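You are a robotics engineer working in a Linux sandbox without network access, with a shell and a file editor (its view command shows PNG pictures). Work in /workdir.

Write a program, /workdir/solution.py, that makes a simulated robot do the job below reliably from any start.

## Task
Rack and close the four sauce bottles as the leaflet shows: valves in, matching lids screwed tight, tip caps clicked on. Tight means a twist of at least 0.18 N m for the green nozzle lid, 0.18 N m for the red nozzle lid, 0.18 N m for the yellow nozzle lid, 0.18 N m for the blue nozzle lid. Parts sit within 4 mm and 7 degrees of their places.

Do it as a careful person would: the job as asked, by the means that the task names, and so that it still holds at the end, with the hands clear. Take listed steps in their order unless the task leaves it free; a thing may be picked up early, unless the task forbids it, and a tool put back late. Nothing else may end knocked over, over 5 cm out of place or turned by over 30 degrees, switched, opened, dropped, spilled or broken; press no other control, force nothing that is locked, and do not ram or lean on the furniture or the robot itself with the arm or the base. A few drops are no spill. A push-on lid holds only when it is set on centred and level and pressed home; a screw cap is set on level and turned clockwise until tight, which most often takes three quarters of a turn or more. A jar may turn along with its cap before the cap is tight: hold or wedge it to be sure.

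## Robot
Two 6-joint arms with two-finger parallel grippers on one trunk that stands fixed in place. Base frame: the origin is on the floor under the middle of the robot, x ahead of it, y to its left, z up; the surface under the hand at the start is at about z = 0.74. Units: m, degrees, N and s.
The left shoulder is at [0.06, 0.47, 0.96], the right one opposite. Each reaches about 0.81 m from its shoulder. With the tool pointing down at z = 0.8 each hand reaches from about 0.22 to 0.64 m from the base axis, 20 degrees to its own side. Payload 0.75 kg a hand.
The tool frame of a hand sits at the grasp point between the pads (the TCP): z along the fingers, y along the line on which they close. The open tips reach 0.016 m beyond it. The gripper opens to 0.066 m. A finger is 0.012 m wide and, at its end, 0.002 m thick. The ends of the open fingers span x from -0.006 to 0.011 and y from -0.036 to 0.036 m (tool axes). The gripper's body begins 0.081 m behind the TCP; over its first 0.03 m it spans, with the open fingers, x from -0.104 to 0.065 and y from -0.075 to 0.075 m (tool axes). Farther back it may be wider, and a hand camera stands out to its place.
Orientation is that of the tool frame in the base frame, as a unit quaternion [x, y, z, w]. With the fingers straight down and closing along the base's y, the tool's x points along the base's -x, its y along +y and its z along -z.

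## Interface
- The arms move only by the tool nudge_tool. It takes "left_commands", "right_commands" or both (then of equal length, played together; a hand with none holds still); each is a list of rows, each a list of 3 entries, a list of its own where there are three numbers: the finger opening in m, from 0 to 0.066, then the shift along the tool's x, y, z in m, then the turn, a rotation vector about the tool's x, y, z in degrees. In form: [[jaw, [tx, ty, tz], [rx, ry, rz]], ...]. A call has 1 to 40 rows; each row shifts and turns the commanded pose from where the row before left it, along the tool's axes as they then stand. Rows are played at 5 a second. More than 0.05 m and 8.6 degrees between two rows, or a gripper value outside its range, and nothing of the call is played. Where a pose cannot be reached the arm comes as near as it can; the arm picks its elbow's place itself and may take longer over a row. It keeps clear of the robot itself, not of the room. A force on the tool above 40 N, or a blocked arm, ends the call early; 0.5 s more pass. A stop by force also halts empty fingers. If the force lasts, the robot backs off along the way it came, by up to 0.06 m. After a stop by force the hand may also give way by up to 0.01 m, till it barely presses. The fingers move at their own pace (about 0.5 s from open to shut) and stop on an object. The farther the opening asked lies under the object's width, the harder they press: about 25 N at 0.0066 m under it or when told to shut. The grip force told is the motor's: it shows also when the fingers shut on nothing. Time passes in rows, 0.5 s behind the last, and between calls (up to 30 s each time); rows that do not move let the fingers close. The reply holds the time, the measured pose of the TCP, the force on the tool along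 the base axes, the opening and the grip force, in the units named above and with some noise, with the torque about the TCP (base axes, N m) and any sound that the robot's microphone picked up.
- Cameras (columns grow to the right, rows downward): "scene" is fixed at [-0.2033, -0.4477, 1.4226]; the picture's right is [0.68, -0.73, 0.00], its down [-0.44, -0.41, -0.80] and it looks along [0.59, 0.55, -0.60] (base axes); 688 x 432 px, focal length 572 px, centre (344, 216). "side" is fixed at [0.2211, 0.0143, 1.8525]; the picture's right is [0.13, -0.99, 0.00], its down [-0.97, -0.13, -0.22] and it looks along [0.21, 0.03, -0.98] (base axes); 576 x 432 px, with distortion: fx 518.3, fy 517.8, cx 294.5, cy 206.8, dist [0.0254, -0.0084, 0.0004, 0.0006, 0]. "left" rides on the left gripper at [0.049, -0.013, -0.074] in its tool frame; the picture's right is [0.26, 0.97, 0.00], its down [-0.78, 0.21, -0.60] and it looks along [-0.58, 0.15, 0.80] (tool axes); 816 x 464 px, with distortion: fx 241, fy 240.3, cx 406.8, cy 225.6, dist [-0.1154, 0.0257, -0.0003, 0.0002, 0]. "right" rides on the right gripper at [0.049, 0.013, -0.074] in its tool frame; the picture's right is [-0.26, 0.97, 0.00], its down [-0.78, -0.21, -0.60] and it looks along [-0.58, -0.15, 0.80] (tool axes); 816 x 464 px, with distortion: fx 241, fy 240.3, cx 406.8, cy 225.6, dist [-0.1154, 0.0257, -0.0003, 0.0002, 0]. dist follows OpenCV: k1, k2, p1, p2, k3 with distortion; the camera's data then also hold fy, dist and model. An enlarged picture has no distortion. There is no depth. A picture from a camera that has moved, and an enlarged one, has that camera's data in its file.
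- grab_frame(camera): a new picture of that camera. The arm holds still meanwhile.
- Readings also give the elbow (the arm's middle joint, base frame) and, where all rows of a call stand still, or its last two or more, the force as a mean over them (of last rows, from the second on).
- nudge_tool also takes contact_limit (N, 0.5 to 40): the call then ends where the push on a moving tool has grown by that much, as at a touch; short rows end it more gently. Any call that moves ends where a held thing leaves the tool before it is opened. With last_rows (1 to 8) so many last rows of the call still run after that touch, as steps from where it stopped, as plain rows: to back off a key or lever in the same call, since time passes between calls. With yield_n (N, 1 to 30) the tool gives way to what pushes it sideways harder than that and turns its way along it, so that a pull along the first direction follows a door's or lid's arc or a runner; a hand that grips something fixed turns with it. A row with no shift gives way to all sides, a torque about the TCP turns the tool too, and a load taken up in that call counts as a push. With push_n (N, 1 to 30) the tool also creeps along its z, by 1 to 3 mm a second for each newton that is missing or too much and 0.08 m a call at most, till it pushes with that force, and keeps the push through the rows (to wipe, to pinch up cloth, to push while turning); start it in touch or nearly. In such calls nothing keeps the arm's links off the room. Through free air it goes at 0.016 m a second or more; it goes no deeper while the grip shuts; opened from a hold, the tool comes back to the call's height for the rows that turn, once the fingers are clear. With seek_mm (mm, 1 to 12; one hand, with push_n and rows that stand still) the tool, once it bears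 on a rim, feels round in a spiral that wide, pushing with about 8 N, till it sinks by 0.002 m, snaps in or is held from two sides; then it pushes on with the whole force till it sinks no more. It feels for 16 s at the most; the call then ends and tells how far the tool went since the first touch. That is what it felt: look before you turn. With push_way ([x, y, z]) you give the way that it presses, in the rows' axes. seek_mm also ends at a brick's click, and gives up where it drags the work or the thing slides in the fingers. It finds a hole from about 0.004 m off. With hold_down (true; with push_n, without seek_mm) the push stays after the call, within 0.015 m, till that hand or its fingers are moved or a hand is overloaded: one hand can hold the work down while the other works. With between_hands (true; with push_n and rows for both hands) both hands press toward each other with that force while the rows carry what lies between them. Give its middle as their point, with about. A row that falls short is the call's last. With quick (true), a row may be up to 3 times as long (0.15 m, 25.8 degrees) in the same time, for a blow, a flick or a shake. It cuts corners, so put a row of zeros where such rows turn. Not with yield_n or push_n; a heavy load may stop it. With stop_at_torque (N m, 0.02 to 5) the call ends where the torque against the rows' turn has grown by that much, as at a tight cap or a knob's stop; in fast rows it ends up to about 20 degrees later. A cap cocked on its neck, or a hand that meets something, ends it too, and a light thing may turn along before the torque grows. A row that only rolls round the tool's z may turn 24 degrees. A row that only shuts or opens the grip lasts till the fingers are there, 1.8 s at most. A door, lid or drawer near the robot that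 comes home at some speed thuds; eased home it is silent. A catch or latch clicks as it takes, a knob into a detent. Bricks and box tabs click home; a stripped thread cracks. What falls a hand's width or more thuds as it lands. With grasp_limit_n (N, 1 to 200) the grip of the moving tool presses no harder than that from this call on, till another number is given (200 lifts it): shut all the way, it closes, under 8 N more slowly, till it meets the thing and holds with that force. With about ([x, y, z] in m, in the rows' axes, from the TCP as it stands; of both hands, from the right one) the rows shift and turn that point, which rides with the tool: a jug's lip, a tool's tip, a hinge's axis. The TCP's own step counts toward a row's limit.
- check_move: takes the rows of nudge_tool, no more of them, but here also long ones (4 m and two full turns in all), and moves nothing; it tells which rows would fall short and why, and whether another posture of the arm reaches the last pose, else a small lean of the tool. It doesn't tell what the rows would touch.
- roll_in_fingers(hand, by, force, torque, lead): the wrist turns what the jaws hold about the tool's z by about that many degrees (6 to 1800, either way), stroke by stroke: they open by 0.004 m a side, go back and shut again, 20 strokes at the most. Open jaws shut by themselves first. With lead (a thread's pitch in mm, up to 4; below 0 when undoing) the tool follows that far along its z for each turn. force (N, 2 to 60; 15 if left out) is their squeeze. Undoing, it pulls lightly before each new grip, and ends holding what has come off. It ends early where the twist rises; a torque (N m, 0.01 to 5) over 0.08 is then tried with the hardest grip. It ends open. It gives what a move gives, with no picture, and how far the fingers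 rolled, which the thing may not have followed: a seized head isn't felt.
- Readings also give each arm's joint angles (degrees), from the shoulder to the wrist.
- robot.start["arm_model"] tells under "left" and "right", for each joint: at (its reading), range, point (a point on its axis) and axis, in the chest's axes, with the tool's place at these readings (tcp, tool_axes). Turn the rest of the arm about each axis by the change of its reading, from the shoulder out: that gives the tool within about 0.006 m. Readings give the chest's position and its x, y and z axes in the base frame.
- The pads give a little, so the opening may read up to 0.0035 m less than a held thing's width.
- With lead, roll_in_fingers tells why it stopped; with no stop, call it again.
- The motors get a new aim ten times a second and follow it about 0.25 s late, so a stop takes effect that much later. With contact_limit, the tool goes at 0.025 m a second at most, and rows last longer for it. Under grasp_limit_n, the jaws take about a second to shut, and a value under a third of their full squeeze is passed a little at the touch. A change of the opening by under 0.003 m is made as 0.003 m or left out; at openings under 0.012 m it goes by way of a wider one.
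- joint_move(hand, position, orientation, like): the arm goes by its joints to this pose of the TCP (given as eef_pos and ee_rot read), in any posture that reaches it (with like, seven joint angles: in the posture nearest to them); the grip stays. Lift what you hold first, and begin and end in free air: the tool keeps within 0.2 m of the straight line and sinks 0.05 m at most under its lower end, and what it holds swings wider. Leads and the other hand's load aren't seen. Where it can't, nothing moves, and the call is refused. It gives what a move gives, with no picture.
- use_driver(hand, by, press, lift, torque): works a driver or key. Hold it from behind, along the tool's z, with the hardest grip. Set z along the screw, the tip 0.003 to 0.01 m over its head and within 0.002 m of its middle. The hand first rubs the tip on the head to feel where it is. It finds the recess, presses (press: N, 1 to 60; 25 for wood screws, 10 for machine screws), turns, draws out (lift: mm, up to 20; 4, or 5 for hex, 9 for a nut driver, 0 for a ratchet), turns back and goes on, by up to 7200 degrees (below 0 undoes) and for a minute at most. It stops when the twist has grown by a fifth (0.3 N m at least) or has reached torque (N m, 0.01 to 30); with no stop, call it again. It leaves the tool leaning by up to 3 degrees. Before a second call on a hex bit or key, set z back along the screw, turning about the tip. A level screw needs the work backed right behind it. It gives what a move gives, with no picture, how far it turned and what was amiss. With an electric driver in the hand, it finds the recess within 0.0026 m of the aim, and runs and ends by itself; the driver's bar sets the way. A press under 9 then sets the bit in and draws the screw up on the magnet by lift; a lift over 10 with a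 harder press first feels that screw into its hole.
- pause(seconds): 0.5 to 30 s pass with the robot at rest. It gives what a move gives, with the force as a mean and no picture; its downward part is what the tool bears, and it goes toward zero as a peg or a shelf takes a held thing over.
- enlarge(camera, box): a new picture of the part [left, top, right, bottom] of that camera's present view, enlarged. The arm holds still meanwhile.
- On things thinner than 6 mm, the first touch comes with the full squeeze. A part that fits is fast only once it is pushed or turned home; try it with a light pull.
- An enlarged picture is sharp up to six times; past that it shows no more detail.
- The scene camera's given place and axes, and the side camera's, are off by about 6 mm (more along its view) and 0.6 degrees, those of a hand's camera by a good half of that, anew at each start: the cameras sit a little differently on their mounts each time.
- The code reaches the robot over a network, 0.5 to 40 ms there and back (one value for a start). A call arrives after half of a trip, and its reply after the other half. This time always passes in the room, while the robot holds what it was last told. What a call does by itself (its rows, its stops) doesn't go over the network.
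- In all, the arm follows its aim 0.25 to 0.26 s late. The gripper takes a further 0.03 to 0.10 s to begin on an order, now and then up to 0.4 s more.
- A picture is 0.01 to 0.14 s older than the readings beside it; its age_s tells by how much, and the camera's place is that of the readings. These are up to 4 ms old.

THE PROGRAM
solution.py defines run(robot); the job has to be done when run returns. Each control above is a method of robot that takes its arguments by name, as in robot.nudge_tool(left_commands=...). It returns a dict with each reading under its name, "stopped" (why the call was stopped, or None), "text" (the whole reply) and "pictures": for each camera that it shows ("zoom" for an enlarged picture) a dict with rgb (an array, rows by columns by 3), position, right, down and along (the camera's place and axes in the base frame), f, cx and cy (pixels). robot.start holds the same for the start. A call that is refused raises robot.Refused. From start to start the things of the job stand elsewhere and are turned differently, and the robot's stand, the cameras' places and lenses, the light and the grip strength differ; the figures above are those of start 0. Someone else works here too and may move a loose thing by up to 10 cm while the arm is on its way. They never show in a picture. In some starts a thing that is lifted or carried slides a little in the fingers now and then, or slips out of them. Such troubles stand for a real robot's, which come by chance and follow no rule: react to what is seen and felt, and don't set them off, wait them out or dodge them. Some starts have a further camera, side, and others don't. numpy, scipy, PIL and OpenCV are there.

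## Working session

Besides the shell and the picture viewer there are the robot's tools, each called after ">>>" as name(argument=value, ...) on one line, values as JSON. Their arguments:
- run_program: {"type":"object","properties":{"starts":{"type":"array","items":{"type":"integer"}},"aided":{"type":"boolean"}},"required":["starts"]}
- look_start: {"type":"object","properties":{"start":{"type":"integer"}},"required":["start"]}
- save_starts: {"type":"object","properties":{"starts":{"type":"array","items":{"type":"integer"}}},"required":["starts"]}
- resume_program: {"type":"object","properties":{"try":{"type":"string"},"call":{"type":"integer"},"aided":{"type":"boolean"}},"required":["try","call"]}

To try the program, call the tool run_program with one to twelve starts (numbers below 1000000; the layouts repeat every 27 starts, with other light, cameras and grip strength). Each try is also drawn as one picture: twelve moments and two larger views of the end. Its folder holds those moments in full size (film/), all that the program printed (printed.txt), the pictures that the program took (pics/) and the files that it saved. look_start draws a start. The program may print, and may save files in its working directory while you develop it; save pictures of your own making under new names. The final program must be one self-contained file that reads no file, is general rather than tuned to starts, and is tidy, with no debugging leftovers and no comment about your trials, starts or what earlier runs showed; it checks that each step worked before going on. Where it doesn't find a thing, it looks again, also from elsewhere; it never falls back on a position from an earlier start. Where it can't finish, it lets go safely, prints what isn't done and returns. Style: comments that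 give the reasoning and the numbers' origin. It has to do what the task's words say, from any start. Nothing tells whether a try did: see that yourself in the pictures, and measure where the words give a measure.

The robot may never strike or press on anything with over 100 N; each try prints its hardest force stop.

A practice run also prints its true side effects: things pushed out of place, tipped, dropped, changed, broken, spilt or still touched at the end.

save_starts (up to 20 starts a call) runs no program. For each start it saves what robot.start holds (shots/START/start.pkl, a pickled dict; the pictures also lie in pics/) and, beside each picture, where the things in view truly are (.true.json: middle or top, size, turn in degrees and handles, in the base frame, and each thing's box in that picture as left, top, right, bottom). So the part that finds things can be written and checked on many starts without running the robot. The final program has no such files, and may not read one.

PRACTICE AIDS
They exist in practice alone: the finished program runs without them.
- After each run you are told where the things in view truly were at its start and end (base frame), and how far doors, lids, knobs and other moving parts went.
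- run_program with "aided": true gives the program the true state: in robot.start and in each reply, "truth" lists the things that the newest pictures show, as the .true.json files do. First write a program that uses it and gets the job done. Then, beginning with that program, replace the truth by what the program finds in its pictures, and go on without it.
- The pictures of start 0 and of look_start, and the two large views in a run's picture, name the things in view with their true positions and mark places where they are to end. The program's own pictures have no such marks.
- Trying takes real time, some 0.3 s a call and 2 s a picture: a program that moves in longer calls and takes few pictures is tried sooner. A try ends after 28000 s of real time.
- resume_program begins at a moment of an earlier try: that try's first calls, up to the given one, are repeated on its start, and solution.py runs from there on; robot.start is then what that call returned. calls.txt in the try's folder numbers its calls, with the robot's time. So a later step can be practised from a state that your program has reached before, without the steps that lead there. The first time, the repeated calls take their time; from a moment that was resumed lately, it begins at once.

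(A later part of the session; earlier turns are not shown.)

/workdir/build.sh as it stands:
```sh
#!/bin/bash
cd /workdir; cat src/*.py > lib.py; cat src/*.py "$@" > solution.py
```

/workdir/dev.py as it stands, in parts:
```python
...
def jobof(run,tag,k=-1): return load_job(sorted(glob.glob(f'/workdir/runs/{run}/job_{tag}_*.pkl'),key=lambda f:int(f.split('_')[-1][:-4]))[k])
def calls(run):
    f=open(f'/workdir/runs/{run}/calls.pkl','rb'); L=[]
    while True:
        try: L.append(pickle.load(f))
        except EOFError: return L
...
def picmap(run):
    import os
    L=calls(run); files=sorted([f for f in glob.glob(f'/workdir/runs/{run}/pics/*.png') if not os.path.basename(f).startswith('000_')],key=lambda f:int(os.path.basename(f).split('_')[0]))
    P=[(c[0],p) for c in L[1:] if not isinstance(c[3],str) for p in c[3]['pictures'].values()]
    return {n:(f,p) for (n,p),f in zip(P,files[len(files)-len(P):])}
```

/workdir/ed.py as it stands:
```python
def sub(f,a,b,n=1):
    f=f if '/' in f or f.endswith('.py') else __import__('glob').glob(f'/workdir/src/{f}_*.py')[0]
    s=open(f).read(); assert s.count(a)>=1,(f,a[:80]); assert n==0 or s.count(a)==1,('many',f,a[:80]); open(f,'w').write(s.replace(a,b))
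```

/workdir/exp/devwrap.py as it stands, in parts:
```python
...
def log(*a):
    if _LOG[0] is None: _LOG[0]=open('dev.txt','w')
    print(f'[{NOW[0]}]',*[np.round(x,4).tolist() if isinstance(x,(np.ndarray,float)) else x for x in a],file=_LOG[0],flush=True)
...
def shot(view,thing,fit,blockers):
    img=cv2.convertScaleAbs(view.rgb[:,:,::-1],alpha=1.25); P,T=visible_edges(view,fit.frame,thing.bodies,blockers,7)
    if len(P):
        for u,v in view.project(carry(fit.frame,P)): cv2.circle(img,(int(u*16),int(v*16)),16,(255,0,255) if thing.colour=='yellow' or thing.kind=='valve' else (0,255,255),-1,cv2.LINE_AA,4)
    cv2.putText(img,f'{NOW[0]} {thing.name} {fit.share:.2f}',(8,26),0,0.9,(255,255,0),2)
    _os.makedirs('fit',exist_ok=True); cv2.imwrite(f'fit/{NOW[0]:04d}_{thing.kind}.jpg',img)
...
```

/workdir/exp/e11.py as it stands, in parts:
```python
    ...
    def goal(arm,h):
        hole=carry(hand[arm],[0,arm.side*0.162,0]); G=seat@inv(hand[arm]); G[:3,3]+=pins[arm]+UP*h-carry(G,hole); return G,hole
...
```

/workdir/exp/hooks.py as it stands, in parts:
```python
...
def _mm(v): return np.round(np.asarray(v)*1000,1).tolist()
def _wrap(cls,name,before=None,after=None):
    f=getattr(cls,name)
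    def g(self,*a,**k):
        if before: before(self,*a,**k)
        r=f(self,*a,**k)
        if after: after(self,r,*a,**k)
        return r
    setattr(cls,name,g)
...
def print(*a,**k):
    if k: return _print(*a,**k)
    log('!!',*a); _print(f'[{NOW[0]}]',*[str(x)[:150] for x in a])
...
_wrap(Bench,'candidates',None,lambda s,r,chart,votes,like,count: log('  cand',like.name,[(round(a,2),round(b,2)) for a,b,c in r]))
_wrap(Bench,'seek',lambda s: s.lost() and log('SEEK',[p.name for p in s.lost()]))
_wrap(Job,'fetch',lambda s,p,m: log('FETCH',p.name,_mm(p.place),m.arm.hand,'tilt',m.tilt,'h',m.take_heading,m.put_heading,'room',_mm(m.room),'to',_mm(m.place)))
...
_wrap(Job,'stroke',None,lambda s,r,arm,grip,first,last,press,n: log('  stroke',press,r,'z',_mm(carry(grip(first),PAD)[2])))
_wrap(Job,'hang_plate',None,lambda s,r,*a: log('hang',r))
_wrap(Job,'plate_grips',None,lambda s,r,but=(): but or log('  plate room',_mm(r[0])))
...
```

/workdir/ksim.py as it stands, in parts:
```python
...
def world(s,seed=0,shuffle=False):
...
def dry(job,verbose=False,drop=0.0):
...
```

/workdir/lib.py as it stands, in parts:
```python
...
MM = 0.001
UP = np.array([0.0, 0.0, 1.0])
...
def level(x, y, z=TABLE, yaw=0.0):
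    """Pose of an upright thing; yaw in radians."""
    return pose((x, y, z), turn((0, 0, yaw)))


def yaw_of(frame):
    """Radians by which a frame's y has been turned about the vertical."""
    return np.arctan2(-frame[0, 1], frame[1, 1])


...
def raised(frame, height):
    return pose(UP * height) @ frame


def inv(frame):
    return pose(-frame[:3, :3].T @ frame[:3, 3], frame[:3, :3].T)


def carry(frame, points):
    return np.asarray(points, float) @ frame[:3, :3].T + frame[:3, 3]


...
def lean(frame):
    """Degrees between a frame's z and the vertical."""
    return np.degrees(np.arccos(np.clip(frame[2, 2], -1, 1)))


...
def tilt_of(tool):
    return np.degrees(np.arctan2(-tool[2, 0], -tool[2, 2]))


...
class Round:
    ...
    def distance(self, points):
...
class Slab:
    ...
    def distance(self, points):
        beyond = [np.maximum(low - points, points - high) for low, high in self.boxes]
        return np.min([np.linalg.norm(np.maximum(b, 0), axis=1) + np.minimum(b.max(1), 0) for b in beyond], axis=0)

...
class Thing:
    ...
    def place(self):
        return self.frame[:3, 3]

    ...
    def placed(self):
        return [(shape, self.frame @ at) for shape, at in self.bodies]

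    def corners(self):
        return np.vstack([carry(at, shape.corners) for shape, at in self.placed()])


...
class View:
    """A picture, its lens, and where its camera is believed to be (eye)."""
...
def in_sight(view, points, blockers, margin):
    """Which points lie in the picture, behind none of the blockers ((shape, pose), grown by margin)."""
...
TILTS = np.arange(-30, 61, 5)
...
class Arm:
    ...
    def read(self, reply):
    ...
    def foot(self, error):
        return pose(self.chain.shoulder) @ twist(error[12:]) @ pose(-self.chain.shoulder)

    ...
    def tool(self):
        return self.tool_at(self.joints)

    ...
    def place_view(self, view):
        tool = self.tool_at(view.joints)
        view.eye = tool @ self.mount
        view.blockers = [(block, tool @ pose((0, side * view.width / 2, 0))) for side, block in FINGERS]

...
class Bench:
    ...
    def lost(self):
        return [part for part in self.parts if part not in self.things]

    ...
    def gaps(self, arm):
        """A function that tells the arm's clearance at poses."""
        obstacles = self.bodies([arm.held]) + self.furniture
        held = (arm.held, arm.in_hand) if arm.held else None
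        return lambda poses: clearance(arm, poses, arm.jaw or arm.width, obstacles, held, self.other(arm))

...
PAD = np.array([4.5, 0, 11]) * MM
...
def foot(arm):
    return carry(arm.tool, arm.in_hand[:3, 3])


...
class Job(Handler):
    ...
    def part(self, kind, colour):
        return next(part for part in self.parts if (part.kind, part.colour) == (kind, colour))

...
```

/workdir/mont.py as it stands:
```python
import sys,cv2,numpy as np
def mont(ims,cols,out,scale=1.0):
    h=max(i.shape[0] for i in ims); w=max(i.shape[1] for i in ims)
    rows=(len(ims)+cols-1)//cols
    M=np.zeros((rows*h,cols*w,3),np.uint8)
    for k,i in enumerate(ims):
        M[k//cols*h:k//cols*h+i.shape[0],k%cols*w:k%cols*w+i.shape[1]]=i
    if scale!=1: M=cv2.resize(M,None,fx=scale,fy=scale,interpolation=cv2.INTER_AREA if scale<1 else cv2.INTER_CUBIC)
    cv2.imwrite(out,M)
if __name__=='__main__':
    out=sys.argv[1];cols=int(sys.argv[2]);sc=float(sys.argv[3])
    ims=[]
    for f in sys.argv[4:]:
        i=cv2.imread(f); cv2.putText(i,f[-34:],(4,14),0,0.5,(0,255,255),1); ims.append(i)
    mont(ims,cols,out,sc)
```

```bash
cd /workdir; export OMP_NUM_THREADS=1
cat > t62.py <<'E'
from ksim import *
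import lib
s=int(sys.argv[1]); job=world(s)
_route=lib.route
def route(start,goal,gaps,edges=None,long_way=False):
    r=_route(start,goal,gaps,edges,long_way)
    if r is None:
        print('NOROUTE',start[:3,3].round(3),round(tilt_of(start)),round(np.degrees(yaw_of(start))),goal[:3,3].round(3),round(tilt_of(goal)),round(np.degrees(yaw_of(goal))),'held',edges is not None,long_way,'gaps',gaps(np.array([start,goal])).round(4), 'col',gaps(np.array([raised(goal,h) for h in np.arange(0,0.2,0.02)])).round(3))
    return r
lib.route=route
S=dry(job,True)
E
python3 t62.py 3 | grep -B2 -A3 NOROUTE | cut -c1-330; python3 t62.py 22 | grep -B2 -A3 NOROUTE | cut -c1-330
```

```text
('yellow bottle', 'l', 5, 5, 0, 15.0) [360. 164. 740.] [352. 184. 877.]
NOROUTE [ 0.36 -0.42  1.09] 10 10 [ 0.344 -0.22   0.787] -15 91 held False False gaps [ 0.04   -0.0552] col [-0.055 -0.048 -0.033 -0.015  0.003  0.021  0.029  0.033  0.04   0.04 ]
the right arm finds no free way to [ 0.344 -0.22   0.787]
NOROUTE [ 0.36 -0.42  1.11] 10 10 [ 0.344 -0.22   0.787] -15 91 held False False gaps [ 0.04   -0.0551] col [-0.055 -0.048 -0.033 -0.015  0.003  0.021  0.029  0.034  0.04   0.04 ]
the right arm finds no free way to [ 0.344 -0.22   0.787]
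NOROUTE [ 0.36 -0.42  1.09] 10 10 [ 0.344 -0.22   0.787] -15 91 held False False gaps [ 0.04   -0.0551] col [-0.055 -0.048 -0.033 -0.015  0.003  0.021  0.029  0.034  0.04   0.04 ]
the right arm finds no free way to [ 0.344 -0.22   0.787]
NOROUTE [ 0.36 -0.42  1.11] 10 10 [ 0.344 -0.22   0.787] -15 91 held False False gaps [ 0.04   -0.0551] col [-0.055 -0.048 -0.033 -0.015  0.003  0.021  0.029  0.034  0.04   0.04 ]
the right arm finds no free way to [ 0.344 -0.22   0.787]
NOROUTE [ 0.36 -0.42  1.09] 10 10 [ 0.344 -0.22   0.787] -15 91 held False False gaps [ 0.04   -0.0551] col [-0.055 -0.048 -0.033 -0.015  0.003  0.021  0.029  0.034  0.04   0.04 ]
the right arm finds no free way to [ 0.344 -0.22   0.787]
NOROUTE [ 0.36 -0.42  1.11] 10 10 [ 0.344 -0.22   0.787] -15 91 held False False gaps [ 0.04   -0.0551] col [-0.055 -0.048 -0.033 -0.015  0.003  0.021  0.029  0.034  0.04   0.04 ]
the right arm finds no free way to [ 0.344 -0.22   0.787]
NOROUTE [ 0.36 -0.42  1.09] 10 10 [ 0.344 -0.22   0.787] -15 91 held False False gaps [ 0.04   -0.0551] col [-0.055 -0.048 -0.033 -0.015  0.003  0.021  0.029  0.034  0.04   0.04 ]
the right arm finds no free way to [ 0.344 -0.22   0.787]
('blue bottle', 'l', 5, 5, 0, 14.6) [243. 126. 740.] [261. 153. 877.]
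NOROUTE [ 0.36 -0.42  1.11] 10 10 [ 0.344 -0.22   0.787] -15 91 held False False gaps [ 0.04   -0.0435] col [-0.044 -0.045 -0.036 -0.022 -0.005  0.014  0.032  0.04   0.04   0.04 ]
the right arm finds no free way to [ 0.344 -0.22   0.787]
NOROUTE [ 0.36 -0.42  1.09] 10 10 [ 0.344 -0.22   0.787] -15 91 held False False gaps [ 0.04   -0.0436] col [-0.044 -0.045 -0.036 -0.022 -0.005  0.014  0.032  0.04   0.04   0.04 ]
the right arm finds no free way to [ 0.344 -0.22   0.787]
('yellow bottle', 'l', 5, 5, 0, 15.0) [349. 186. 740.] [482. 265. 877.]
NOROUTE [ 0.36 -0.42  1.11] 10 10 [ 0.344 -0.22   0.787] -15 91 held False False gaps [ 0.04   -0.0136] col [-0.014 -0.022 -0.024 -0.019 -0.009  0.005  0.021  0.038  0.04   0.04 ]
the right arm finds no free way to [ 0.344 -0.22   0.787]
NOROUTE [ 0.36 -0.42  1.09] 10 10 [ 0.344 -0.22   0.787] -15 91 held False False gaps [ 0.04  -0.029] col [-0.029 -0.035 -0.033 -0.023 -0.009  0.007  0.025  0.04   0.04   0.04 ]
the right arm finds no free way to [ 0.344 -0.22   0.787]
NOROUTE [ 0.36 -0.42  1.11] 10 10 [ 0.344 -0.22   0.787] -15 91 held False False gaps [ 0.04   -0.0136] col [-0.014 -0.022 -0.024 -0.019 -0.009  0.005  0.021  0.038  0.04   0.04 ]
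the right arm finds no free way to [ 0.344 -0.22   0.787]
NOROUTE [ 0.36 -0.42  1.09] 10 10 [ 0.344 -0.22   0.787] -15 91 held False False gaps [ 0.04  -0.029] col [-0.029 -0.035 -0.033 -0.023 -0.009  0.007  0.025  0.04   0.04   0.04 ]
the right arm finds no free way to [ 0.344 -0.22   0.787]
NOROUTE [ 0.36 -0.42  1.11] 10 10 [ 0.344 -0.22   0.787] -15 91 held False False gaps [ 0.04   -0.0136] col [-0.014 -0.022 -0.024 -0.019 -0.009  0.005  0.021  0.038  0.04   0.04 ]
the right arm finds no free way to [ 0.344 -0.22   0.787]
NOROUTE [ 0.36 -0.42  1.09] 10 10 [ 0.344 -0.22   0.787] -15 91 held False False gaps [ 0.04  -0.029] col [-0.029 -0.035 -0.033 -0.023 -0.009  0.007  0.025  0.04   0.04   0.04 ]
the right arm finds no free way to [ 0.344 -0.22   0.787]
('blue bottle', 'l', 20, 20, 0, 15.0) [259. 157. 740.] [239. 186. 878.]
('red bottle', 'l', 20, 20, 0, 15.0) [387. 271. 740.] [459. -18. 887.]
NOROUTE [ 0.36 -0.42  1.09] 10 10 [ 0.348 -0.072  0.789] 0 92 held False False gaps [ 0.04   -0.0113] col [-0.011  0.004  0.021  0.038  0.04   0.04   0.04   0.04   0.04   0.04 ]
the right arm finds no free way to [ 0.348 -0.072  0.789]
('red bottle', 'l', 5, 5, 0, 15.0) [422. 329. 740.] [470. 116. 886.]
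('yellow bottle', 'l', 20, 20, 0, 15.0) [362. 439. 740.] [465.  45. 887.]
```

```bash
cd /workdir; export OMP_NUM_THREADS=1
python3 - <<'E'
from ed import sub
sub('h','''            best = (room - 5e-5 * np.abs(TILTS - 25) - arm.dislike).argmax()''','''            # Tilted backward, the hands would meet over the plate.
            best = (room - 5e-5 * np.abs(TILTS - 25) - arm.dislike - (TILTS < 0)).argmax()''')
E
./build.sh; (python3 ksim.py 0 1 2 3 4 5 6 7 8 9 10 11 12 13 > /tmp/a.txt &  python3 ksim.py 14 15 16 17 18 19 20 21 22 23 24 25 26 > /tmp/b.txt; wait; cat /tmp/a.txt /tmp/b.txt | cut -c1-260)
```

```text
0 [0.56 0.04] OK cpu 14 calls 500 s 991 moves 18 low [] tilt 50 l40/115/40 r45/75/40 l25/120/40 r40/115/40  
1 [0.44 0.04] OK cpu 13 calls 485 s 925 moves 17 low [] tilt 60 l10/120/40 l25/120/40 l5/120/40 r10/120/40  
2 [0.51 0.04] OK cpu 16 calls 506 s 970 moves 19 low [] tilt 55 l20/120/40 r40/105/40 l10/120/40 r25/120/40  
3 [ 0.46 -0.05] OK cpu 16 calls 488 s 914 moves 18 low [] tilt 35 r25/120/40 r10/120/40 l15/120/40 r5/120/40  
4 [0.57 0.04] OK cpu 17 calls 548 s 1077 moves 21 low [] tilt 40 l35/105/40 r45/65/40 l25/120/40 r40/105/40  
5 [0.46 0.09] OK cpu 16 calls 491 s 936 moves 18 low [] tilt 60 l5/120/40 l15/120/40 l5/120/40 r25/120/40  
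6 [0.46 0.03] OK cpu 14 calls 475 s 929 moves 16 low [] tilt 55 l15/120/40 l30/120/40 l5/120/40 r15/120/40  
7 [0.5  0.03] OK cpu 15 calls 488 s 940 moves 18 low [] tilt 55 l20/120/40 r40/115/40 l10/120/40 r20/120/40  
8 [ 0.46 -0.01] OK cpu 14 calls 488 s 927 moves 18 low [] tilt 45 l25/120/40 r20/120/40 l10/120/40 r5/120/40  
9 [ 0.46 -0.02] OK cpu 14 calls 470 s 905 moves 16 low [] tilt 50 l25/120/40 r15/120/40 l10/120/40 r5/120/40  
10 [ 0.55 -0.12] OK cpu 17 calls 522 s 1009 moves 21 low [] tilt 55 r40/120/40 r20/120/40 l45/80/40 r10/120/40  
11 [0.55 0.05] OK cpu 13 calls 510 s 1001 moves 18 low [] tilt 55 l35/120/40 r45/80/40 l20/120/40 r40/115/40  
12 [0.56 0.09] OK cpu 16 calls 518 s 1013 moves 20 low [] tilt 45 l25/120/40 l35/100/40 l15/120/40 r45/85/40  
13 [0.46 0.02] OK cpu 14 calls 471 s 910 moves 16 low [] tilt 55 l15/120/40 r25/120/40 l5/120/40 r10/120/40  
14 [ 0.57 -0.02] OK cpu 16 calls 518 s 1041 moves 20 low [] tilt 60 l45/85/40 r40/100/40 l40/120/40 r25/120/40  
15 [ 0.51 -0.11] OK cpu 15 calls 490 s 932 moves 19 low [] tilt 40 r20/120/40 r10/120/40 r35/100/40 r5/120/40  
16 [ 0.61 -0.01] OK cpu 16 calls 570 s 1139 moves 22 low [] tilt 60 l50/65/40 r45/75/40 l45/95/40 r40/105/40  
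17 [ 0.56 -0.03] OK cpu 16 calls 539 s 1073 moves 21 low [] tilt 55 l45/85/40 r40/110/40 l40/120/40 r25/120/40  
18 [0.5  0.03] OK cpu 14 calls 479 s 926 moves 17 low [] tilt 40 l25/120/40 r40/115/40 l10/120/40 r20/120/40  
19 [ 0.52 -0.06] OK cpu 15 calls 486 s 947 moves 18 low [] tilt 50 r40/115/40 r20/120/40 l35/120/40 r10/120/40  
20 [ 0.61 -0.01] OK cpu 17 calls 651 s 1246 moves 24 low [('green cap', 3.6), ('yellow lid', 1.5)] tilt 60 l45/60/40 l45/100/40 r40/105/40 r45/30/30  
21 [0.45 0.1 ] OK cpu 15 calls 490 s 919 moves 18 low [] tilt 50 l5/120/40 l15/120/40 l5/120/40 r25/120/40  
22 [0.47 0.08] OK cpu 14 calls 492 s 942 moves 18 low [] tilt 60 l5/120/40 l20/120/40 l5/120/40 r20/120/40  
23 [0.52 0.02] OK cpu 13 calls 488 s 956 moves 17 low [] tilt 55 l25/120/40 r40/110/40 l15/120/40 r20/120/40  
24 [0.52 0.04] OK cpu 13 calls 478 s 939 moves 17 low [] tilt 45 l25/120/40 r40/100/40 l10/120/40 r25/120/40  
25 [ 0.57 -0.01] OK cpu 15 calls 510 s 1023 moves 19 low [] tilt 55 l45/85/40 r40/100/40 l40/120/40 r25/120/40  
26 [0.52 0.03] OK cpu 16 calls 494 s 974 moves 19 low [] tilt 60 l30/120/40 r40/100/40 l15/120/40 r25/120/40  
```

```bash
cd /workdir; export OMP_NUM_THREADS=1
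python3 - <<'E'
s=open('exp/hooks.py').read()
a=s.index("_wrap(Bench,'seek'"); b=s.index("_wrap(Job,'hang_plate'")
new='''_wrap(Job,'seek',lambda s,kind: s.lost() and log('SEEK',kind,[(p.name,s.sought[p]) for p in s.lost()]))
_wrap(Job,'fetch',lambda s,p,m: log('FETCH',p.name,_mm(p.place),'angle',p.angle,m.arm.hand,'tilt',round(tilt_of(m.take)),round(tilt_of(m.put)),'h',round(np.degrees(yaw_of(m.take))),round(np.degrees(yaw_of(m.put))),'room',_mm(m.room),'to',_mm(carry(m.put,PAD))))
_wrap(Job,'grasp',None,lambda s,r,p,m: log('  grasped w',_mm(m.arm.width),'sq',m.arm.squeeze,'pad-part',_mm(carry(m.arm.tool,PAD)-p.place)))
_wrap(Job,'lower',lambda s,arm,g,**k: log('  lower from',_mm(foot(arm)-g[:3,3])),lambda s,r,arm,g,**k: log('  lowered',_mm(foot(arm)-g[:3,3]),arm.force))
_wrap(Job,'insert',None,lambda s,r,arm,*a: log('  inserted',_mm(foot(arm)-r),'lean',round(lean(arm.tool@arm.in_hand),1)))
_wrap(Job,'locate',None,lambda s,r,arm,p,*a: log('  stands',p.name,_mm(p.place)))
_wrap(Job,'click',None,lambda s,r,arm: log('  click',r,arm.force))
_wrap(Job,'strokes',None,lambda s,r,lid: log('STROKES',lid.name,r[0].hand,*r[1:]))
_wrap(Job,'stroke',None,lambda s,r,arm,lid,grip,span,press,*n: log('  stroke',press,r,'z',_mm(lid.place[2]),'w',_mm(arm.width)))
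_wrap(Job,'swing',None,lambda s,r,arm,grip,first,last,press=0,readings=1: readings>1 and not press and log('  idle',r))
_wrap(Job,'examine',lambda s,p,place,rests: log('EXAMINE',p.name,_mm(place),rests),lambda s,r,p,place,rests: log('  examined',r,p.angle,_mm(p.place),round(np.degrees(yaw_of(p.frame)))))
_wrap(Job,'stand_up',lambda s,p: log('STAND UP',p.name,p.angle))
_wrap(Job,'relocate',lambda s,p,m: log('RELOCATE',p.name))
_match=match
def match(view,guess,blockers,reach):
    r=_match(view,guess,blockers,reach)
    if reach<0.005:
        log('   match',guess.angle,round(np.degrees(yaw_of(guess.frame))),_mm(guess.place),round(r,2),_LAST[0][2].count)
        if r>_BEST.get(NOW[0],-1): _BEST[NOW[0]]=r; shot(view,guess,_LAST[0][2],blockers)
    return r
_BEST={}
'''
open('exp/hooks.py','w').write(s[:a]+new+s[b:])
E
./build.sh exp/devwrap.py exp/hooks.py; python3 -c "import solution" && (nohup sh -c 'for s in 1 2; do SEED=$s DROP=0.15 nice python3 ksim.py 0 2 3 5 8 10 12 14 16 20 22 24 26; done' > /tmp/drop.txt 2>&1 &)
```

```text
(no output)
```

>>> run_program(starts=[20,3,11,17])

```text
start 20: the program ran to its end; ended at 509 s after 341 calls; force stops 0; side effects: none; picture: runs/033_start20/film.png
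truly, at the start (base frame, m): black bottle plate middle [0.472, -0.071, 0.745], turned -88.0 degrees; mint sauce bottle middle [0.689, 0.276, 0.807], turned -84.0 degrees; drip valve middle [0.407, 0.286, 0.751], turned 126.0 degrees; red wine jus bottle middle [0.482, 0.208, 0.807], turned 1.0 degrees; drip valve middle [0.6, 0.322, 0.751], turned -25.0 degrees; mustard bottle middle [0.589, 0.234, 0.807], turned 37.0 degrees; drip valve middle [0.384, -0.344, 0.751], turned -22.0 degrees; aioli bottle middle [0.432, 0.368, 0.807], turned 36.0 degrees; drip valve middle [0.461, -0.339, 0.751], turned -11.0 degrees; green nozzle lid middle [0.63, -0.25, 0.767], turned 153.0 degrees; green tip cap middle [0.681, -0.141, 0.75], turned -71.0 degrees; red nozzle lid middle [0.64, -0.354, 0.767], turned 155.0 degrees; red tip cap middle [0.478, 0.137, 0.75], turned 45.0 degrees; yellow nozzle lid middle [0.777, -0.294, 0.767], turned 123.0 degrees; yellow tip cap middle [0.425, 0.17, 0.75], turned -136.0 degrees; blue nozzle lid middle [0.533, -0.316, 0.767], turned -72.0 degrees
truly, at the end (base frame, m): black bottle plate middle [0.472, -0.071, 0.745], turned -88.0 degrees; mint sauce bottle middle [0.689, 0.276, 0.807], turned -84.0 degrees; drip valve middle [0.407, 0.286, 0.751], turned 126.0 degrees; red wine jus bottle middle [0.482, 0.208, 0.807], turned 1.0 degrees; drip valve middle [0.6, 0.322, 0.751], turned -25.0 degrees; mustard bottle middle [0.589, 0.234, 0.807], turned 37.0 degrees; drip valve middle [0.384, -0.344, 0.751], turned -22.0 degrees; aioli bottle middle [0.432, 0.368, 0.807], turned 36.0 degrees; drip valve middle [0.461, -0.339, 0.751], turned -11.0 degrees; green nozzle lid middle [0.63, -0.25, 0.767], turned 153.0 degrees; green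 tip cap middle [0.681, -0.141, 0.75], turned -71.0 degrees; red nozzle lid middle [0.64, -0.354, 0.767], turned 155.0 degrees; red tip cap middle [0.478, 0.137, 0.75], turned 45.0 degrees; yellow nozzle lid middle [0.777, -0.294, 0.767], turned 123.0 degrees; yellow tip cap middle [0.425, 0.17, 0.75], turned -136.0 degrees; blue nozzle lid middle [0.533, -0.316, 0.767], turned -72.0 degrees
[57] the green cap is not seen where it was
[83] no hand can stand the green cap up
[92] no hand can stand the green cap up
[98] no hand can stand the green cap up
[106] no hand can stand the green cap up
[113] no hand can stand the green cap up
[121] no hand can stand the green cap up
[127] no hand can stand the green cap up
[136] no hand can stand the green cap up
[142] no hand can stand the green cap up
[150] no hand can stand the green cap up
[157] no hand can stand the green cap up
[165] no hand can stand the green cap up
[171] no hand can stand the green cap up
[180] no hand can stand the green cap up
[186] no hand can stand the green cap up
[194] no hand can stand the green cap up
[201] no hand can stand the green cap up
[209] no hand can stand the green cap up
[215] no hand can stand the green cap up
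[224] no hand can stand the green cap up
[230] no hand can stand the green cap up
[238] no hand can stand the green cap up
[245] no hand can stand the green cap up
[253] no hand can stand the green cap up
[259] no hand can stand the green cap up
[268] no hand can stand the green cap up
[274] no hand can stand the green cap up
[282] no hand can stand the green cap up
[289] no hand can stand the green cap up
[297] no hand can stand the green cap up
[303] no hand can stand the green cap up
[312] no hand can stand the green cap up
[318] no hand can stand the green cap up
[326] no hand can stand the green cap up
[333] no hand can stand the green cap up
[341] Not done: plate, green bottle, red bottle, yellow bottle, blue bottle, green valve, red valve, yellow valve, blue valve, green lid, red lid, yellow li

start 3: the program ran to its end; ended at 1593 s after 1063 calls; force stops 0; side effects: none; picture: runs/033_start3/film.png
truly, at the start (base frame, m): black bottle plate middle [0.341, -0.063, 0.745], turned -89.0 degrees; mint sauce bottle middle [0.636, 0.3, 0.807], turned -156.0 degrees; drip valve middle [0.489, 0.179, 0.751], turned 51.0 degrees; red wine jus bottle middle [0.387, 0.271, 0.807], turned -91.0 degrees; drip valve middle [0.229, 0.282, 0.751], turned 139.0 degrees; mustard bottle middle [0.36, 0.164, 0.807], turned 5.0 degrees; drip valve middle [0.37, -0.388, 0.751], turned -69.0 degrees; aioli bottle middle [0.243, 0.126, 0.807], turned -46.0 degrees; drip valve middle [0.236, -0.319, 0.751], turned 78.0 degrees; green nozzle lid middle [0.413, -0.317, 0.767], turned 4.0 degrees; green tip cap middle [0.249, -0.091, 0.75], turned -13.0 degrees; red nozzle lid middle [0.484, -0.41, 0.767], turned 85.0 degrees; red tip cap middle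 [0.33, -0.274, 0.75], turned 102.0 degrees; yellow nozzle lid middle [0.247, -0.392, 0.767], turned -5.0 degrees; yellow tip cap middle [0.314, -0.355, 0.75], turned -171.0 degrees; blue nozzle lid middle [0.524, -0.32, 0.767], turned -92.0 degrees
truly, at the end (base frame, m): black bottle plate middle [0.463, -0.066, 0.797], turned -90.0 degrees; mint sauce bottle middle [0.464, 0.043, 0.817], turned 75.0 degrees; drip valve middle [0.462, -0.028, 0.886], turned 6.0 degrees; red wine jus bottle middle [0.462, -0.028, 0.817], turned -150.0 degrees; drip valve middle [0.464, 0.043, 0.886], turned 120.0 degrees; mustard bottle middle [0.464, -0.102, 0.817], turned 45.0 degrees; drip valve middle [0.463, -0.102, 0.886], turned -119.0 degrees; aioli bottle middle [0.464, -0.175, 0.817], turned -155.0 degrees; drip valve middle [0.464, -0.175, 0.886], turned 20.0 degrees; green nozzle lid middle [0.464, 0.043, 0.897], turned 18.0 degrees; green tip cap middle [0.464, 0.043, 0.924], turned 67.0 degrees; red nozzle lid middle [0.462, -0.028, 0.897], turned 98.0 degrees; red tip cap middle [0.462, -0.028, 0.924], turned -7.0 degrees; yellow nozzle lid middle [0.233, -0.401, 0.767], turned -2.0 degrees; yellow tip cap middle [0.314, -0.355, 0.75], turned -171.0 degrees; blue nozzle lid middle [0.464, -0.175, 0.897], turned -28.0 degrees
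[380] the yellow bottle is not seen where it was
[421] the yellow bottle is not seen where it was
[465] the yellow bottle is not seen where it was
[680] the yellow bottle is not seen where it was
[724] the yellow bottle is not seen where it was
[770] the yellow bottle is not seen where it was
[812] the yellow bottle is not seen where it was
[856] the yellow bottle is not seen where it was
[953] the yellow bottle is not seen where it was
[1063] Not done: yellow lid, yellow cap

start 11: the program ran to its end; ended at 1243 s after 789 calls; force stops 0; side effects: none; picture: runs/033_start11/film.png
truly, at the start (base frame, m): black bottle plate middle [0.448, -0.027, 0.745], turned -90.0 degrees; mint sauce bottle middle [0.675, 0.401, 0.807], turned -61.0 degrees; drip valve middle [0.343, 0.124, 0.751], turned -173.0 degrees; red wine jus bottle middle [0.38, 0.294, 0.807], turned 165.0 degrees; drip valve middle [0.588, 0.364, 0.751], turned -166.0 degrees; mustard bottle middle [0.485, 0.292, 0.807], turned -81.0 degrees; drip valve middle [0.654, -0.124, 0.751], turned -121.0 degrees; aioli bottle middle [0.45, 0.377, 0.807], turned -10.0 degrees; drip valve middle [0.345, -0.2, 0.751], turned 99.0 degrees; green nozzle lid middle [0.418, -0.286, 0.767], turned 105.0 degrees; green tip cap middle [0.322, 0.032, 0.75], turned -65.0 degrees; red nozzle lid middle [0.591, -0.255, 0.767], turned -93.0 degrees; red tip cap middle [0.647, 0.105, 0.75], turned 85.0 degrees; yellow nozzle lid middle [0.682, -0.287, 0.767], turned 135.0 degrees; yellow tip cap middle [0.34, 0.182, 0.75], turned 92.0 degrees; blue nozzle lid middle [0.516, -0.286, 0.767], turned 158.0 degrees
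truly, at the end (base frame, m): black bottle plate middle [0.563, 0.035, 0.797], turned -90.0 degrees; mint sauce bottle middle [0.563, 0.144, 0.817], turned -154.0 degrees; drip valve middle [0.562, -0.001, 0.886], turned 154.0 degrees; red wine jus bottle middle [0.564, 0.072, 0.817], turned -11.0 degrees; drip valve middle [0.563, 0.144, 0.886], turned 47.0 degrees; mustard bottle middle [0.563, -0.002, 0.817], turned -131.0 degrees; drip valve middle [0.564, 0.072, 0.886], turned 118.0 degrees; aioli bottle middle [0.562, -0.074, 0.817], turned 148.0 degrees; green nozzle lid middle [0.563, 0.144, 0.897], turned -66.0 degrees; green tip cap middle [0.563, 0.144, 0.924], turned 35.0 degrees; red nozzle lid middle [0.564, 0.072, 0.897], turned -69.0 degrees; red tip cap middle [0.564, 0.072, 0.924], turned 123.0 degrees; yellow nozzle lid middle [0.563, -0.002, 0.897], turned -64.0 degrees; blue nozzle lid middle [0.562, -0.074, 0.897], turned 179.0 degrees; blue tip cap middle [0.562, -0.074, 0.924], turned -117.0 degrees; top nut middle [0.38, 0.507, 0.749], turned -90.0 degrees
[789] All four bottles are racked and closed.

start 17: the program ran to its end; ended at 1518 s after 981 calls; force stops 1, the hardest at 40 N; side effects: none; picture: runs/033_start17/film.png
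truly, at the start (base frame, m): black bottle plate middle [0.428, -0.044, 0.745], turned -93.0 degrees; mint sauce bottle middle [0.335, 0.284, 0.807], turned 162.0 degrees; drip valve middle [0.442, 0.327, 0.751], turned 121.0 degrees; red wine jus bottle middle [0.742, 0.269, 0.807], turned 153.0 degrees; drip valve middle [0.518, 0.33, 0.751], turned -120.0 degrees; mustard bottle middle [0.631, 0.269, 0.807], turned 131.0 degrees; drip valve middle [0.312, -0.035, 0.751], turned 7.0 degrees; aioli bottle middle [0.431, 0.228, 0.807], turned 70.0 degrees; drip valve middle [0.472, -0.325, 0.751], turned 168.0 degrees; green nozzle lid middle [0.325, -0.244, 0.767], turned 172.0 degrees; green tip cap middle [0.641, -0.153, 0.75], turned 148.0 degrees; red nozzle lid middle [0.709, -0.366, 0.767], turned -139.0 degrees; red tip cap middle [0.334, 0.113, 0.75], turned -174.0 degrees; yellow nozzle lid middle [0.576, -0.365, 0.767], turned -29.0 degrees; yellow tip cap middle [0.341, -0.129, 0.75], turned -31.0 degrees; blue nozzle lid middle [0.659, -0.259, 0.767], turned -106.0 degrees
truly, at the end (base frame, m): black bottle plate middle [0.562, -0.016, 0.797], turned -90.0 degrees; mint sauce bottle middle [0.562, 0.092, 0.817], turned -33.0 degrees; drip valve middle [0.561, -0.124, 0.886], turned -10.0 degrees; red wine jus bottle middle [0.562, 0.02, 0.817], turned 27.0 degrees; drip valve middle [0.561, 0.093, 0.886], turned -170.0 degrees; mustard bottle middle [0.563, -0.052, 0.817], turned -123.0 degrees; drip valve middle [0.562, 0.021, 0.886], turned 28.0 degrees; aioli bottle middle [0.561, -0.125, 0.817], turned -100.0 degrees; drip valve middle [0.564, -0.052, 0.886], turned 112.0 degrees; green nozzle lid middle [0.562, 0.092, 0.897], turned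 -81.0 degrees; green tip cap middle [0.562, 0.092, 0.924], turned 178.0 degrees; red nozzle lid middle [0.562, 0.02, 0.897], turned -73.0 degrees; red tip cap middle [0.562, 0.02, 0.924], turned -74.0 degrees; yellow nozzle lid middle [0.563, -0.052, 0.897], turned -60.0 degrees; yellow tip cap middle [0.563, -0.052, 0.924], turned 38.0 degrees; blue nozzle lid middle [0.561, -0.125, 0.897], turned -33.0 degrees
[198] a move was stopped: stopped in row 3 (left hand): the force on the tool passed its limit at 40 N (the readings are from after the stop); the commanded
[268] the yellow bottle is seen [-0.0003  0.0007  0.0044] m off its seat
[981] All four bottles are racked and closed.
```

```bash
cd /workdir; cat /tmp/drop.txt | cut -c1-420; sed -n '/=====/,$p' runs/033_start20/dev.txt | head -60 | cut -c1-200; ls runs/033_start20/fit | head
```

```text
0 [0.56 0.04] OK cpu 14 calls 500 s 989 moves 18 low [] tilt 50 l40/115/40 r45/75/40 l25/120/40 r40/115/40  
2 [0.51 0.04] OK cpu 41 calls 630 s 1257 moves 30 low [] tilt 60 l20/120/40 r40/105/40 l10/120/40 r25/120/40 [('blue bottle', 90), ('valve', 180), ('valve', 180), ('valve', 180)] 
3 [ 0.46 -0.05] FAIL 4 cpu 118 calls 324 s 515 moves 14 low [] tilt 40  [('red bottle', 90), ('valve', 144), ('valve', 180)] ['no hand can stand the valve up']
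5 [0.46 0.09] FAIL 5 cpu 121 calls 259 s 388 moves 7 low [] tilt 30  [('valve', 180)] ['no hand can stand the valve up']
8 [ 0.46 -0.01] OK cpu 37 calls 583 s 1126 moves 27 low [] tilt 45 l25/120/40 r15/120/40 l10/120/40 r5/120/40 [('green bottle', 90), ('yellow lid', 90), ('blue lid', 90), ('green cap', 180)] 
10 [ 0.55 -0.12] FAIL 14 cpu 104 calls 702 s 1310 moves 29 low [] tilt 60 r40/120/40 r35/120/40 l45/80/40 r10/120/40 [('green bottle', 90), ('blue bottle', 90), ('blue bottle', 90), ('yellow lid', 90), ('green cap', 90)] ['no hand can stand the green cap up']
12 [0.56 0.09] FAIL 15 cpu 42 calls 622 s 1219 moves 27 low [] tilt 60 l25/120/40 l35/100/40 l15/120/40 r45/85/40 [('blue bottle', 90), ('blue lid', 122), ('green cap', 180)] ['no hand has room for the blue cap']
14 [ 0.57 -0.02] OK cpu 17 calls 518 s 1043 moves 20 low [] tilt 60 l45/85/40 r40/100/40 l40/120/40 r25/120/40  
16 [ 0.61 -0.01] OK cpu 31 calls 647 s 1306 moves 29 low [] tilt 60 l50/65/40 r45/75/40 l45/95/40 r40/105/40 [('blue bottle', 90), ('valve', 144), ('valve', 180)] 
20 [ 0.61 -0.01] OK cpu 22 calls 665 s 1273 moves 25 low [('green cap', 3.6), ('yellow lid', 1.5)] tilt 60 l45/60/40 l45/100/40 r40/105/40 r45/30/30 [('red bottle', 90)] 
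22 [0.47 0.08] OK cpu 29 calls 557 s 1076 moves 24 low [] tilt 60 l5/120/40 l20/120/40 l5/120/40 r20/120/40 [('green bottle', 90), ('valve', 144)] 
24 [0.52 0.04] OK cpu 19 calls 497 s 978 moves 19 low [] tilt 45 l25/120/40 r40/100/40 l10/120/40 r25/120/40 [('red cap', 90)] 
26 [0.52 0.03] FAIL 11 cpu 153 calls 605 s 1074 moves 20 low [] tilt 60 l30/120/40 r40/100/40 l15/120/40 [('blue bottle', 90), ('valve', 180), ('blue lid', 90)] ['no hand can stand the blue lid up']
0 [0.56 0.04] OK cpu 30 calls 556 s 1127 moves 23 low [] tilt 55 l40/115/40 r45/75/40 l25/120/40 r40/115/40 [('green cap', 90), ('blue cap', 180)] 
2 [0.51 0.04] OK cpu 36 calls 591 s 1148 moves 27 low [] tilt 55 l20/120/40 r40/105/40 l10/120/40 r25/120/40 [('valve', 144), ('valve', 144), ('green lid', 122)] 
3 [ 0.46 -0.05] OK cpu 38 calls 617 s 1202 moves 30 low [] tilt 55 r25/120/40 r10/120/40 l15/120/40 r5/120/40 [('red bottle', 90), ('red bottle', 90), ('red bottle', 90), ('blue cap', 180)] 
5 [0.46 0.09] OK cpu 16 calls 492 s 939 moves 18 low [] tilt 60 l5/120/40 l15/120/40 l5/120/40 r25/120/40  
8 [ 0.46 -0.01] FAIL 1 cpu 87 calls 248 s 354 moves 6 low [] tilt 30  [('red bottle', 90), ('yellow bottle', 90)] ['no hand can stand the yellow bottle up']
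10 [ 0.55 -0.12] OK cpu 40 calls 613 s 1194 moves 30 low [] tilt 55 r40/120/40 r20/120/40 l45/80/40 r10/120/40 [('valve', 144), ('valve', 144), ('green cap', 180)] 
12 [0.56 0.09] FAIL 11 cpu 103 calls 592 s 1048 moves 19 low [] tilt 45 l25/120/40 l35/100/40 l15/120/40 [('valve', 144), ('blue lid', 90)] ['no hand can stand the blue lid up']
14 [ 0.57 -0.02] OK cpu 32 calls 578 s 1160 moves 26 low [] tilt 60 l45/85/40 r40/100/40 l40/120/40 r25/120/40 [('valve', 144), ('red lid', 122)] 
16 [ 0.61 -0.01] OK cpu 45 calls 729 s 1491 moves 37 low [] tilt 60 l50/65/40 r45/75/40 l45/95/40 r40/105/40 [('valve', 144), ('valve', 144), ('valve', 144), ('green lid', 90), ('red cap', 180)] 
20 [ 0.61 -0.01] OK cpu 30 calls 715 s 1375 moves 30 low [('green cap', 3.6), ('yellow lid', 1.5)] tilt 60 l45/60/40 l45/100/40 r40/105/40 r45/30/30 [('green bottle', 90), ('blue bottle', 90), ('yellow cap', 180)] 
22 [0.47 0.08] OK cpu 23 calls 525 s 1011 moves 21 low [] tilt 60 l5/120/40 l20/120/40 l5/120/40 r20/120/40 [('red bottle', 90), ('green cap', 90)] 
24 [0.52 0.04] FAIL 3 cpu 71 calls 250 s 362 moves 6 low [] tilt 45  [('green bottle', 90), ('blue bottle', 90)] ['no hand can stand the blue bottle up']
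26 [0.52 0.03] OK cpu 18 calls 494 s 976 moves 19 low [] tilt 60 l30/120/40 r40/100/40 l15/120/40 r25/120/40  
[52] ===== plate red cpu 16 real 102
[52] RELOCATE green cap
[52] FETCH green cap [679.8, -137.4, 740.0] angle 0 right tilt 40 40 h 40 -10 room 3.9 to [700.2, -240.9, 752.0]
[54]   look r green cap  0.97 63 [1.8, -0.2, -4.0, -0.2, 0.3, -0.0]
[54]   stands green cap [681.3, -136.4, 736.0]
[56]   look r green cap  0.0 0 [0.0, 0.0, 0.0, 0.0, 0.0, 0.0]
[57]   look r green cap  0.0 0 [0.0, 0.0, 0.0, 0.0, 0.0, 0.0]
[57] !! the green cap is not seen where it was
[57] RECOVER
[64] ===== plate red cpu 17 real 120
[64] SEEK plate [('green cap', 0)]
[80] EXAMINE green cap [680.2, -135.9, 740.0] [90, 180]
[83]    match 90 -136 [679.1, -138.2, 739.7] 0.75 228
[83]    match 90 -136 [679.1, -138.2, 739.7] 0.75 228
[83]    match 90 -136 [679.1, -138.2, 739.7] 0.75 228
[83]    match 0 0 [680.0, -137.3, 738.0] 0.71 209
[83]    match 90 39 [679.5, -137.8, 740.7] 0.5 160
[83]   examined True 90 [679.1, -138.2, 739.7] -136
[83] STAND UP green cap 90
[83] !! no hand can stand the green cap up
[83] RECOVER
[92] checkpoint platered
[92] ===== plate red cpu 21 real 161
[92] STAND UP green cap 90
[92] !! no hand can stand the green cap up
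[92] RECOVER
[98] ===== plate yellow cpu 23 real 167
[98] STAND UP green cap 90
[98] !! no hand can stand the green cap up
[98] RECOVER
[106] ===== plate yellow cpu 25 real 175
[106] STAND UP green cap 90
[106] !! no hand can stand the green cap up
[106] RECOVER
[113] checkpoint plateyellow
[113] ===== plate yellow cpu 28 real 182
[113] STAND UP green cap 90
[113] !! no hand can stand the green cap up
[113] RECOVER
[121] ===== plate green cpu 30 real 190
[121] STAND UP green cap 90
[121] !! no hand can stand the green cap up
[121] RECOVER
[127] ===== plate green cpu 32 real 196
[127] STAND UP green cap 90
[127] !! no hand can stand the green cap up
[127] RECOVER
[136] checkpoint plategreen
[136] ===== plate green cpu 34 real 204
[136] STAND UP green cap 90
[136] !! no hand can stand the green cap up
[136] RECOVER
[142] ===== plate blue cpu 36 real 211
[142] STAND UP green cap 90
[142] !! no hand can stand the green cap up
[142] RECOVER
[150] ===== plate blue cpu 38 real 218
[150] STAND UP green cap 90
[150] !! no hand can stand the green cap up
[150] RECOVER
0054_cap.jpg
0056_cap.jpg
0057_cap.jpg
0083_cap.jpg
```

```bash
cd /workdir; python3 mont.py v/a.png 2 0.75 runs/033_start20/fit/*.jpg; grep -n "yellow bottle" runs/033_start3/dev.txt | head -30 | cut -c1-170; ls runs/033_start3/fit | sed -n '/037/p;/038/p'
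```

```text
3:[39] detect [('green bottle', [639.7, 299.4]), ('red bottle', [384.7, 269.4]), ('yellow bottle', [359.7, 164.4]), ('blue bottle', [239.7, 124.4])]
19:[40] RELOCATE yellow bottle
20:[40] FETCH yellow bottle [358.4, 164.5, 740.0] angle 0 left tilt 5 5 h -50 -40 room 15.0 to [401.9, 175.7, 866.0]
22:[42]   gone? yellow bottle False (np.float64(0.54), 281)
23:[42]   look l yellow bottle  0.54 280 [-1.4, 0.1, 1.4, -0.2, -0.2, 0.0]
24:[42]   stands yellow bottle [357.6, 165.6, 741.4]
25:[44]   look l yellow bottle  0.74 665 [-0.0, 0.2, -1.0, -0.1, -0.1, -0.0]
26:[44]   stands yellow bottle [357.7, 165.8, 740.4]
29:[47]   look l yellow bottle held 0.73 654 [0.2, 0.4, 0.2, 0.1, -0.1, -0.0]
31:[50]   look l yellow bottle held 0.71 643 [0.0, 0.0, -0.1, -0.0, -0.0, -0.0]
34:[54]   look l yellow bottle  0.74 662 [-0.4, -0.2, 0.2, -0.1, -0.2, -0.0]
35:[54]   stands yellow bottle [402.7, 175.6, 740.6]
42:[56]   gone? yellow bottle False (np.float64(0.53), 102)
94:[122] FETCH yellow bottle [402.7, 175.6, 740.6] angle 0 left tilt 40 40 h -100 -70 room 11.8 to [461.9, -100.3, 875.0]
95:[124]   look l yellow bottle  0.59 271 [-0.6, -0.2, 0.5, -0.0, -0.5, 0.0]
96:[124]   stands yellow bottle [402.6, 176.3, 741.1]
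97:[126]   look l yellow bottle  0.63 526 [-0.2, -0.2, -0.6, -0.1, -0.3, -0.0]
98:[126]   stands yellow bottle [402.4, 176.5, 740.6]
101:[131]   look l yellow bottle held 0.66 552 [-0.0, -0.0, 0.1, 0.1, -0.3, -0.0]
102:[133]   look l yellow bottle held 0.68 568 [-0.5, -0.2, -0.1, -0.1, 0.3, 0.0]
107:[139]   look l yellow bottle held 0.68 508 [-0.2, 0.0, -0.0, -0.0, 0.1, -0.0]
109:[142]   look l yellow bottle  0.65 569 [-0.3, -0.0, 0.0, 0.1, -0.7, 0.0]
110:[142]   stands yellow bottle [464.8, -102.1, 751.6]
180:[227]   look r yellow bottle  0.71 147 [0.0, -1.1, -1.6, -0.1, -0.3, 0.0]
283:[379]   look r yellow bottle  0.0 0 [0.0, 0.0, 0.0, 0.0, 0.0, 0.0]
284:[380]   look r yellow bottle  0.0 0 [0.0, 0.0, 0.0, 0.0, 0.0, 0.0]
285:[380] !! the yellow bottle is not seen where it was
307:[420]   look r yellow bottle  0.0 0 [0.0, 0.0, 0.0, 0.0, 0.0, 0.0]
308:[421]   look r yellow bottle  0.0 0 [0.0, 0.0, 0.0, 0.0, 0.0, 0.0]
309:[421] !! the yellow bottle is not seen where it was
0370_lid.jpg
0372_lid.jpg
0376_lid.jpg
0378_lid.jpg
0379_bottle.jpg
0380_bottle.jpg
1037_cap.jpg
```

View /workdir/v/a.png

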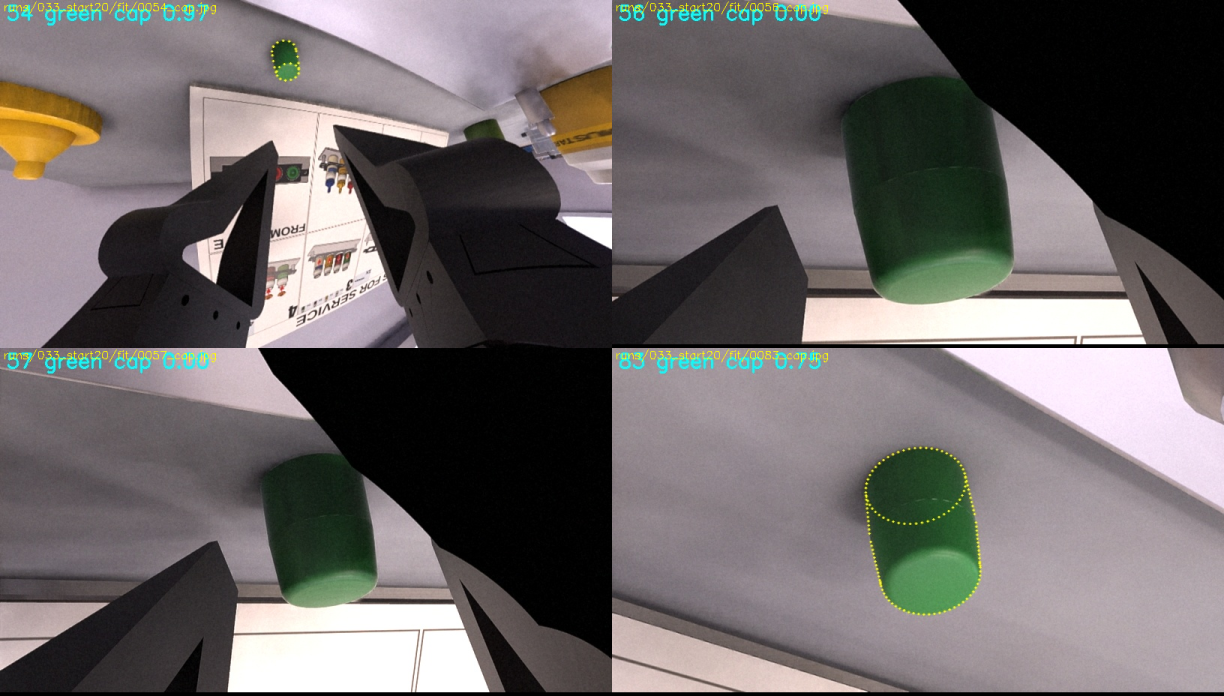

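```bash
cd /workdir; export OMP_NUM_THREADS=1; sed -n 272,290p runs/033_start3/dev.txt | cut -c1-170; python3 mont.py v/a.png 2 0.7 runs/033_start3/fit/037[689]*.jpg runs/033_start3/fit/0380*; cat > t63.py <<'E'
from dev import *
job=jobof('033_start20','platered',0)
P=picmap('033_start20'); f,p=P[56]; p=dict(p); p['rgb']=cv2.imread(f)[:,:,::-1]
arm=job.arms[1]; v=View(p)
L={c[0]:c for c in calls('033_start20')}
arm.read(L[55][3]); v.joints=arm.joints; v.width=arm.width; arm.place_view(v)
cap=job.part('cap','green'); cap.frame=level(.6813,-.1364,.736)
print(v.eye[:3,3],job.rack.place,job.leaflet.frame)
pts=cap.corners()
for t in job.things: 
    if t is not cap:
        for b in t.placed():
            s=in_sight(v,pts,[b],0.8*MM).mean()
            if s<1: print(t.name,type(b[0]).__name__,s, b[0].distance(carry(inv(b[1]),v.eye[None,:3,3])))
print([in_sight(v,pts,[b],0.8*MM).mean() for b in v.blockers])
E
python3 t63.py
```

```text
[368] checkpoint lidyellow
[368] ===== lid yellow cpu 48 real 592
[368] FETCH yellow lid [246.1, -390.8, 740.0] angle 0 right tilt -25 -25 h 20 -50 room 15.0 to [463.8, -101.8, 904.6]
[370]   look r yellow lid  0.75 176 [-1.2, 0.3, 3.4, -0.0, -0.2, -0.0]
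[370]   stands yellow lid [244.9, -391.0, 743.4]
[372]   look r yellow lid  0.45 401 [-0.7, -0.3, -0.8, -0.3, 0.1, -0.0]
[372]   stands yellow lid [244.4, -391.5, 742.5]
[373]   settle 1 [0.7, 0.3, 0.4]
[374]   grasped w 24.1 sq 26.7 pad-part [0.3, -0.2, 26.9]
[376]   look r yellow lid held 0.42 342 [-0.6, 0.1, -3.0, 0.2, -0.0, 0.0]
[378]   look r yellow lid held 0.47 393 [-0.0, 0.1, 0.1, 0.1, 0.1, 0.0]
[379]   look r yellow bottle  0.0 0 [0.0, 0.0, 0.0, 0.0, 0.0, 0.0]
[380]   look r yellow bottle  0.0 0 [0.0, 0.0, 0.0, 0.0, 0.0, 0.0]
[380] !! the yellow bottle is not seen where it was
[380] RECOVER
[385]   lower from [0.0, 0.0, 170.3]
[391] checkpoint lidyellow
[391] ===== lid yellow cpu 51 real 625
[391] SEEK lid [('yellow lid', 0)]
[ 0.6065 -0.1828  0.7852] [ 0.6102 -0.0109  0.74  ] [[ 1.      0.0049  0.      0.7181]
 [-0.0049  1.      0.      0.0174]
 [ 0.      0.      1.      0.74  ]
 [ 0.      0.      0.      1.    ]]
rack Round 0.0 [0.0033]
[np.float64(1.0), np.float64(1.0), np.float64(1.0), np.float64(1.0)]
```

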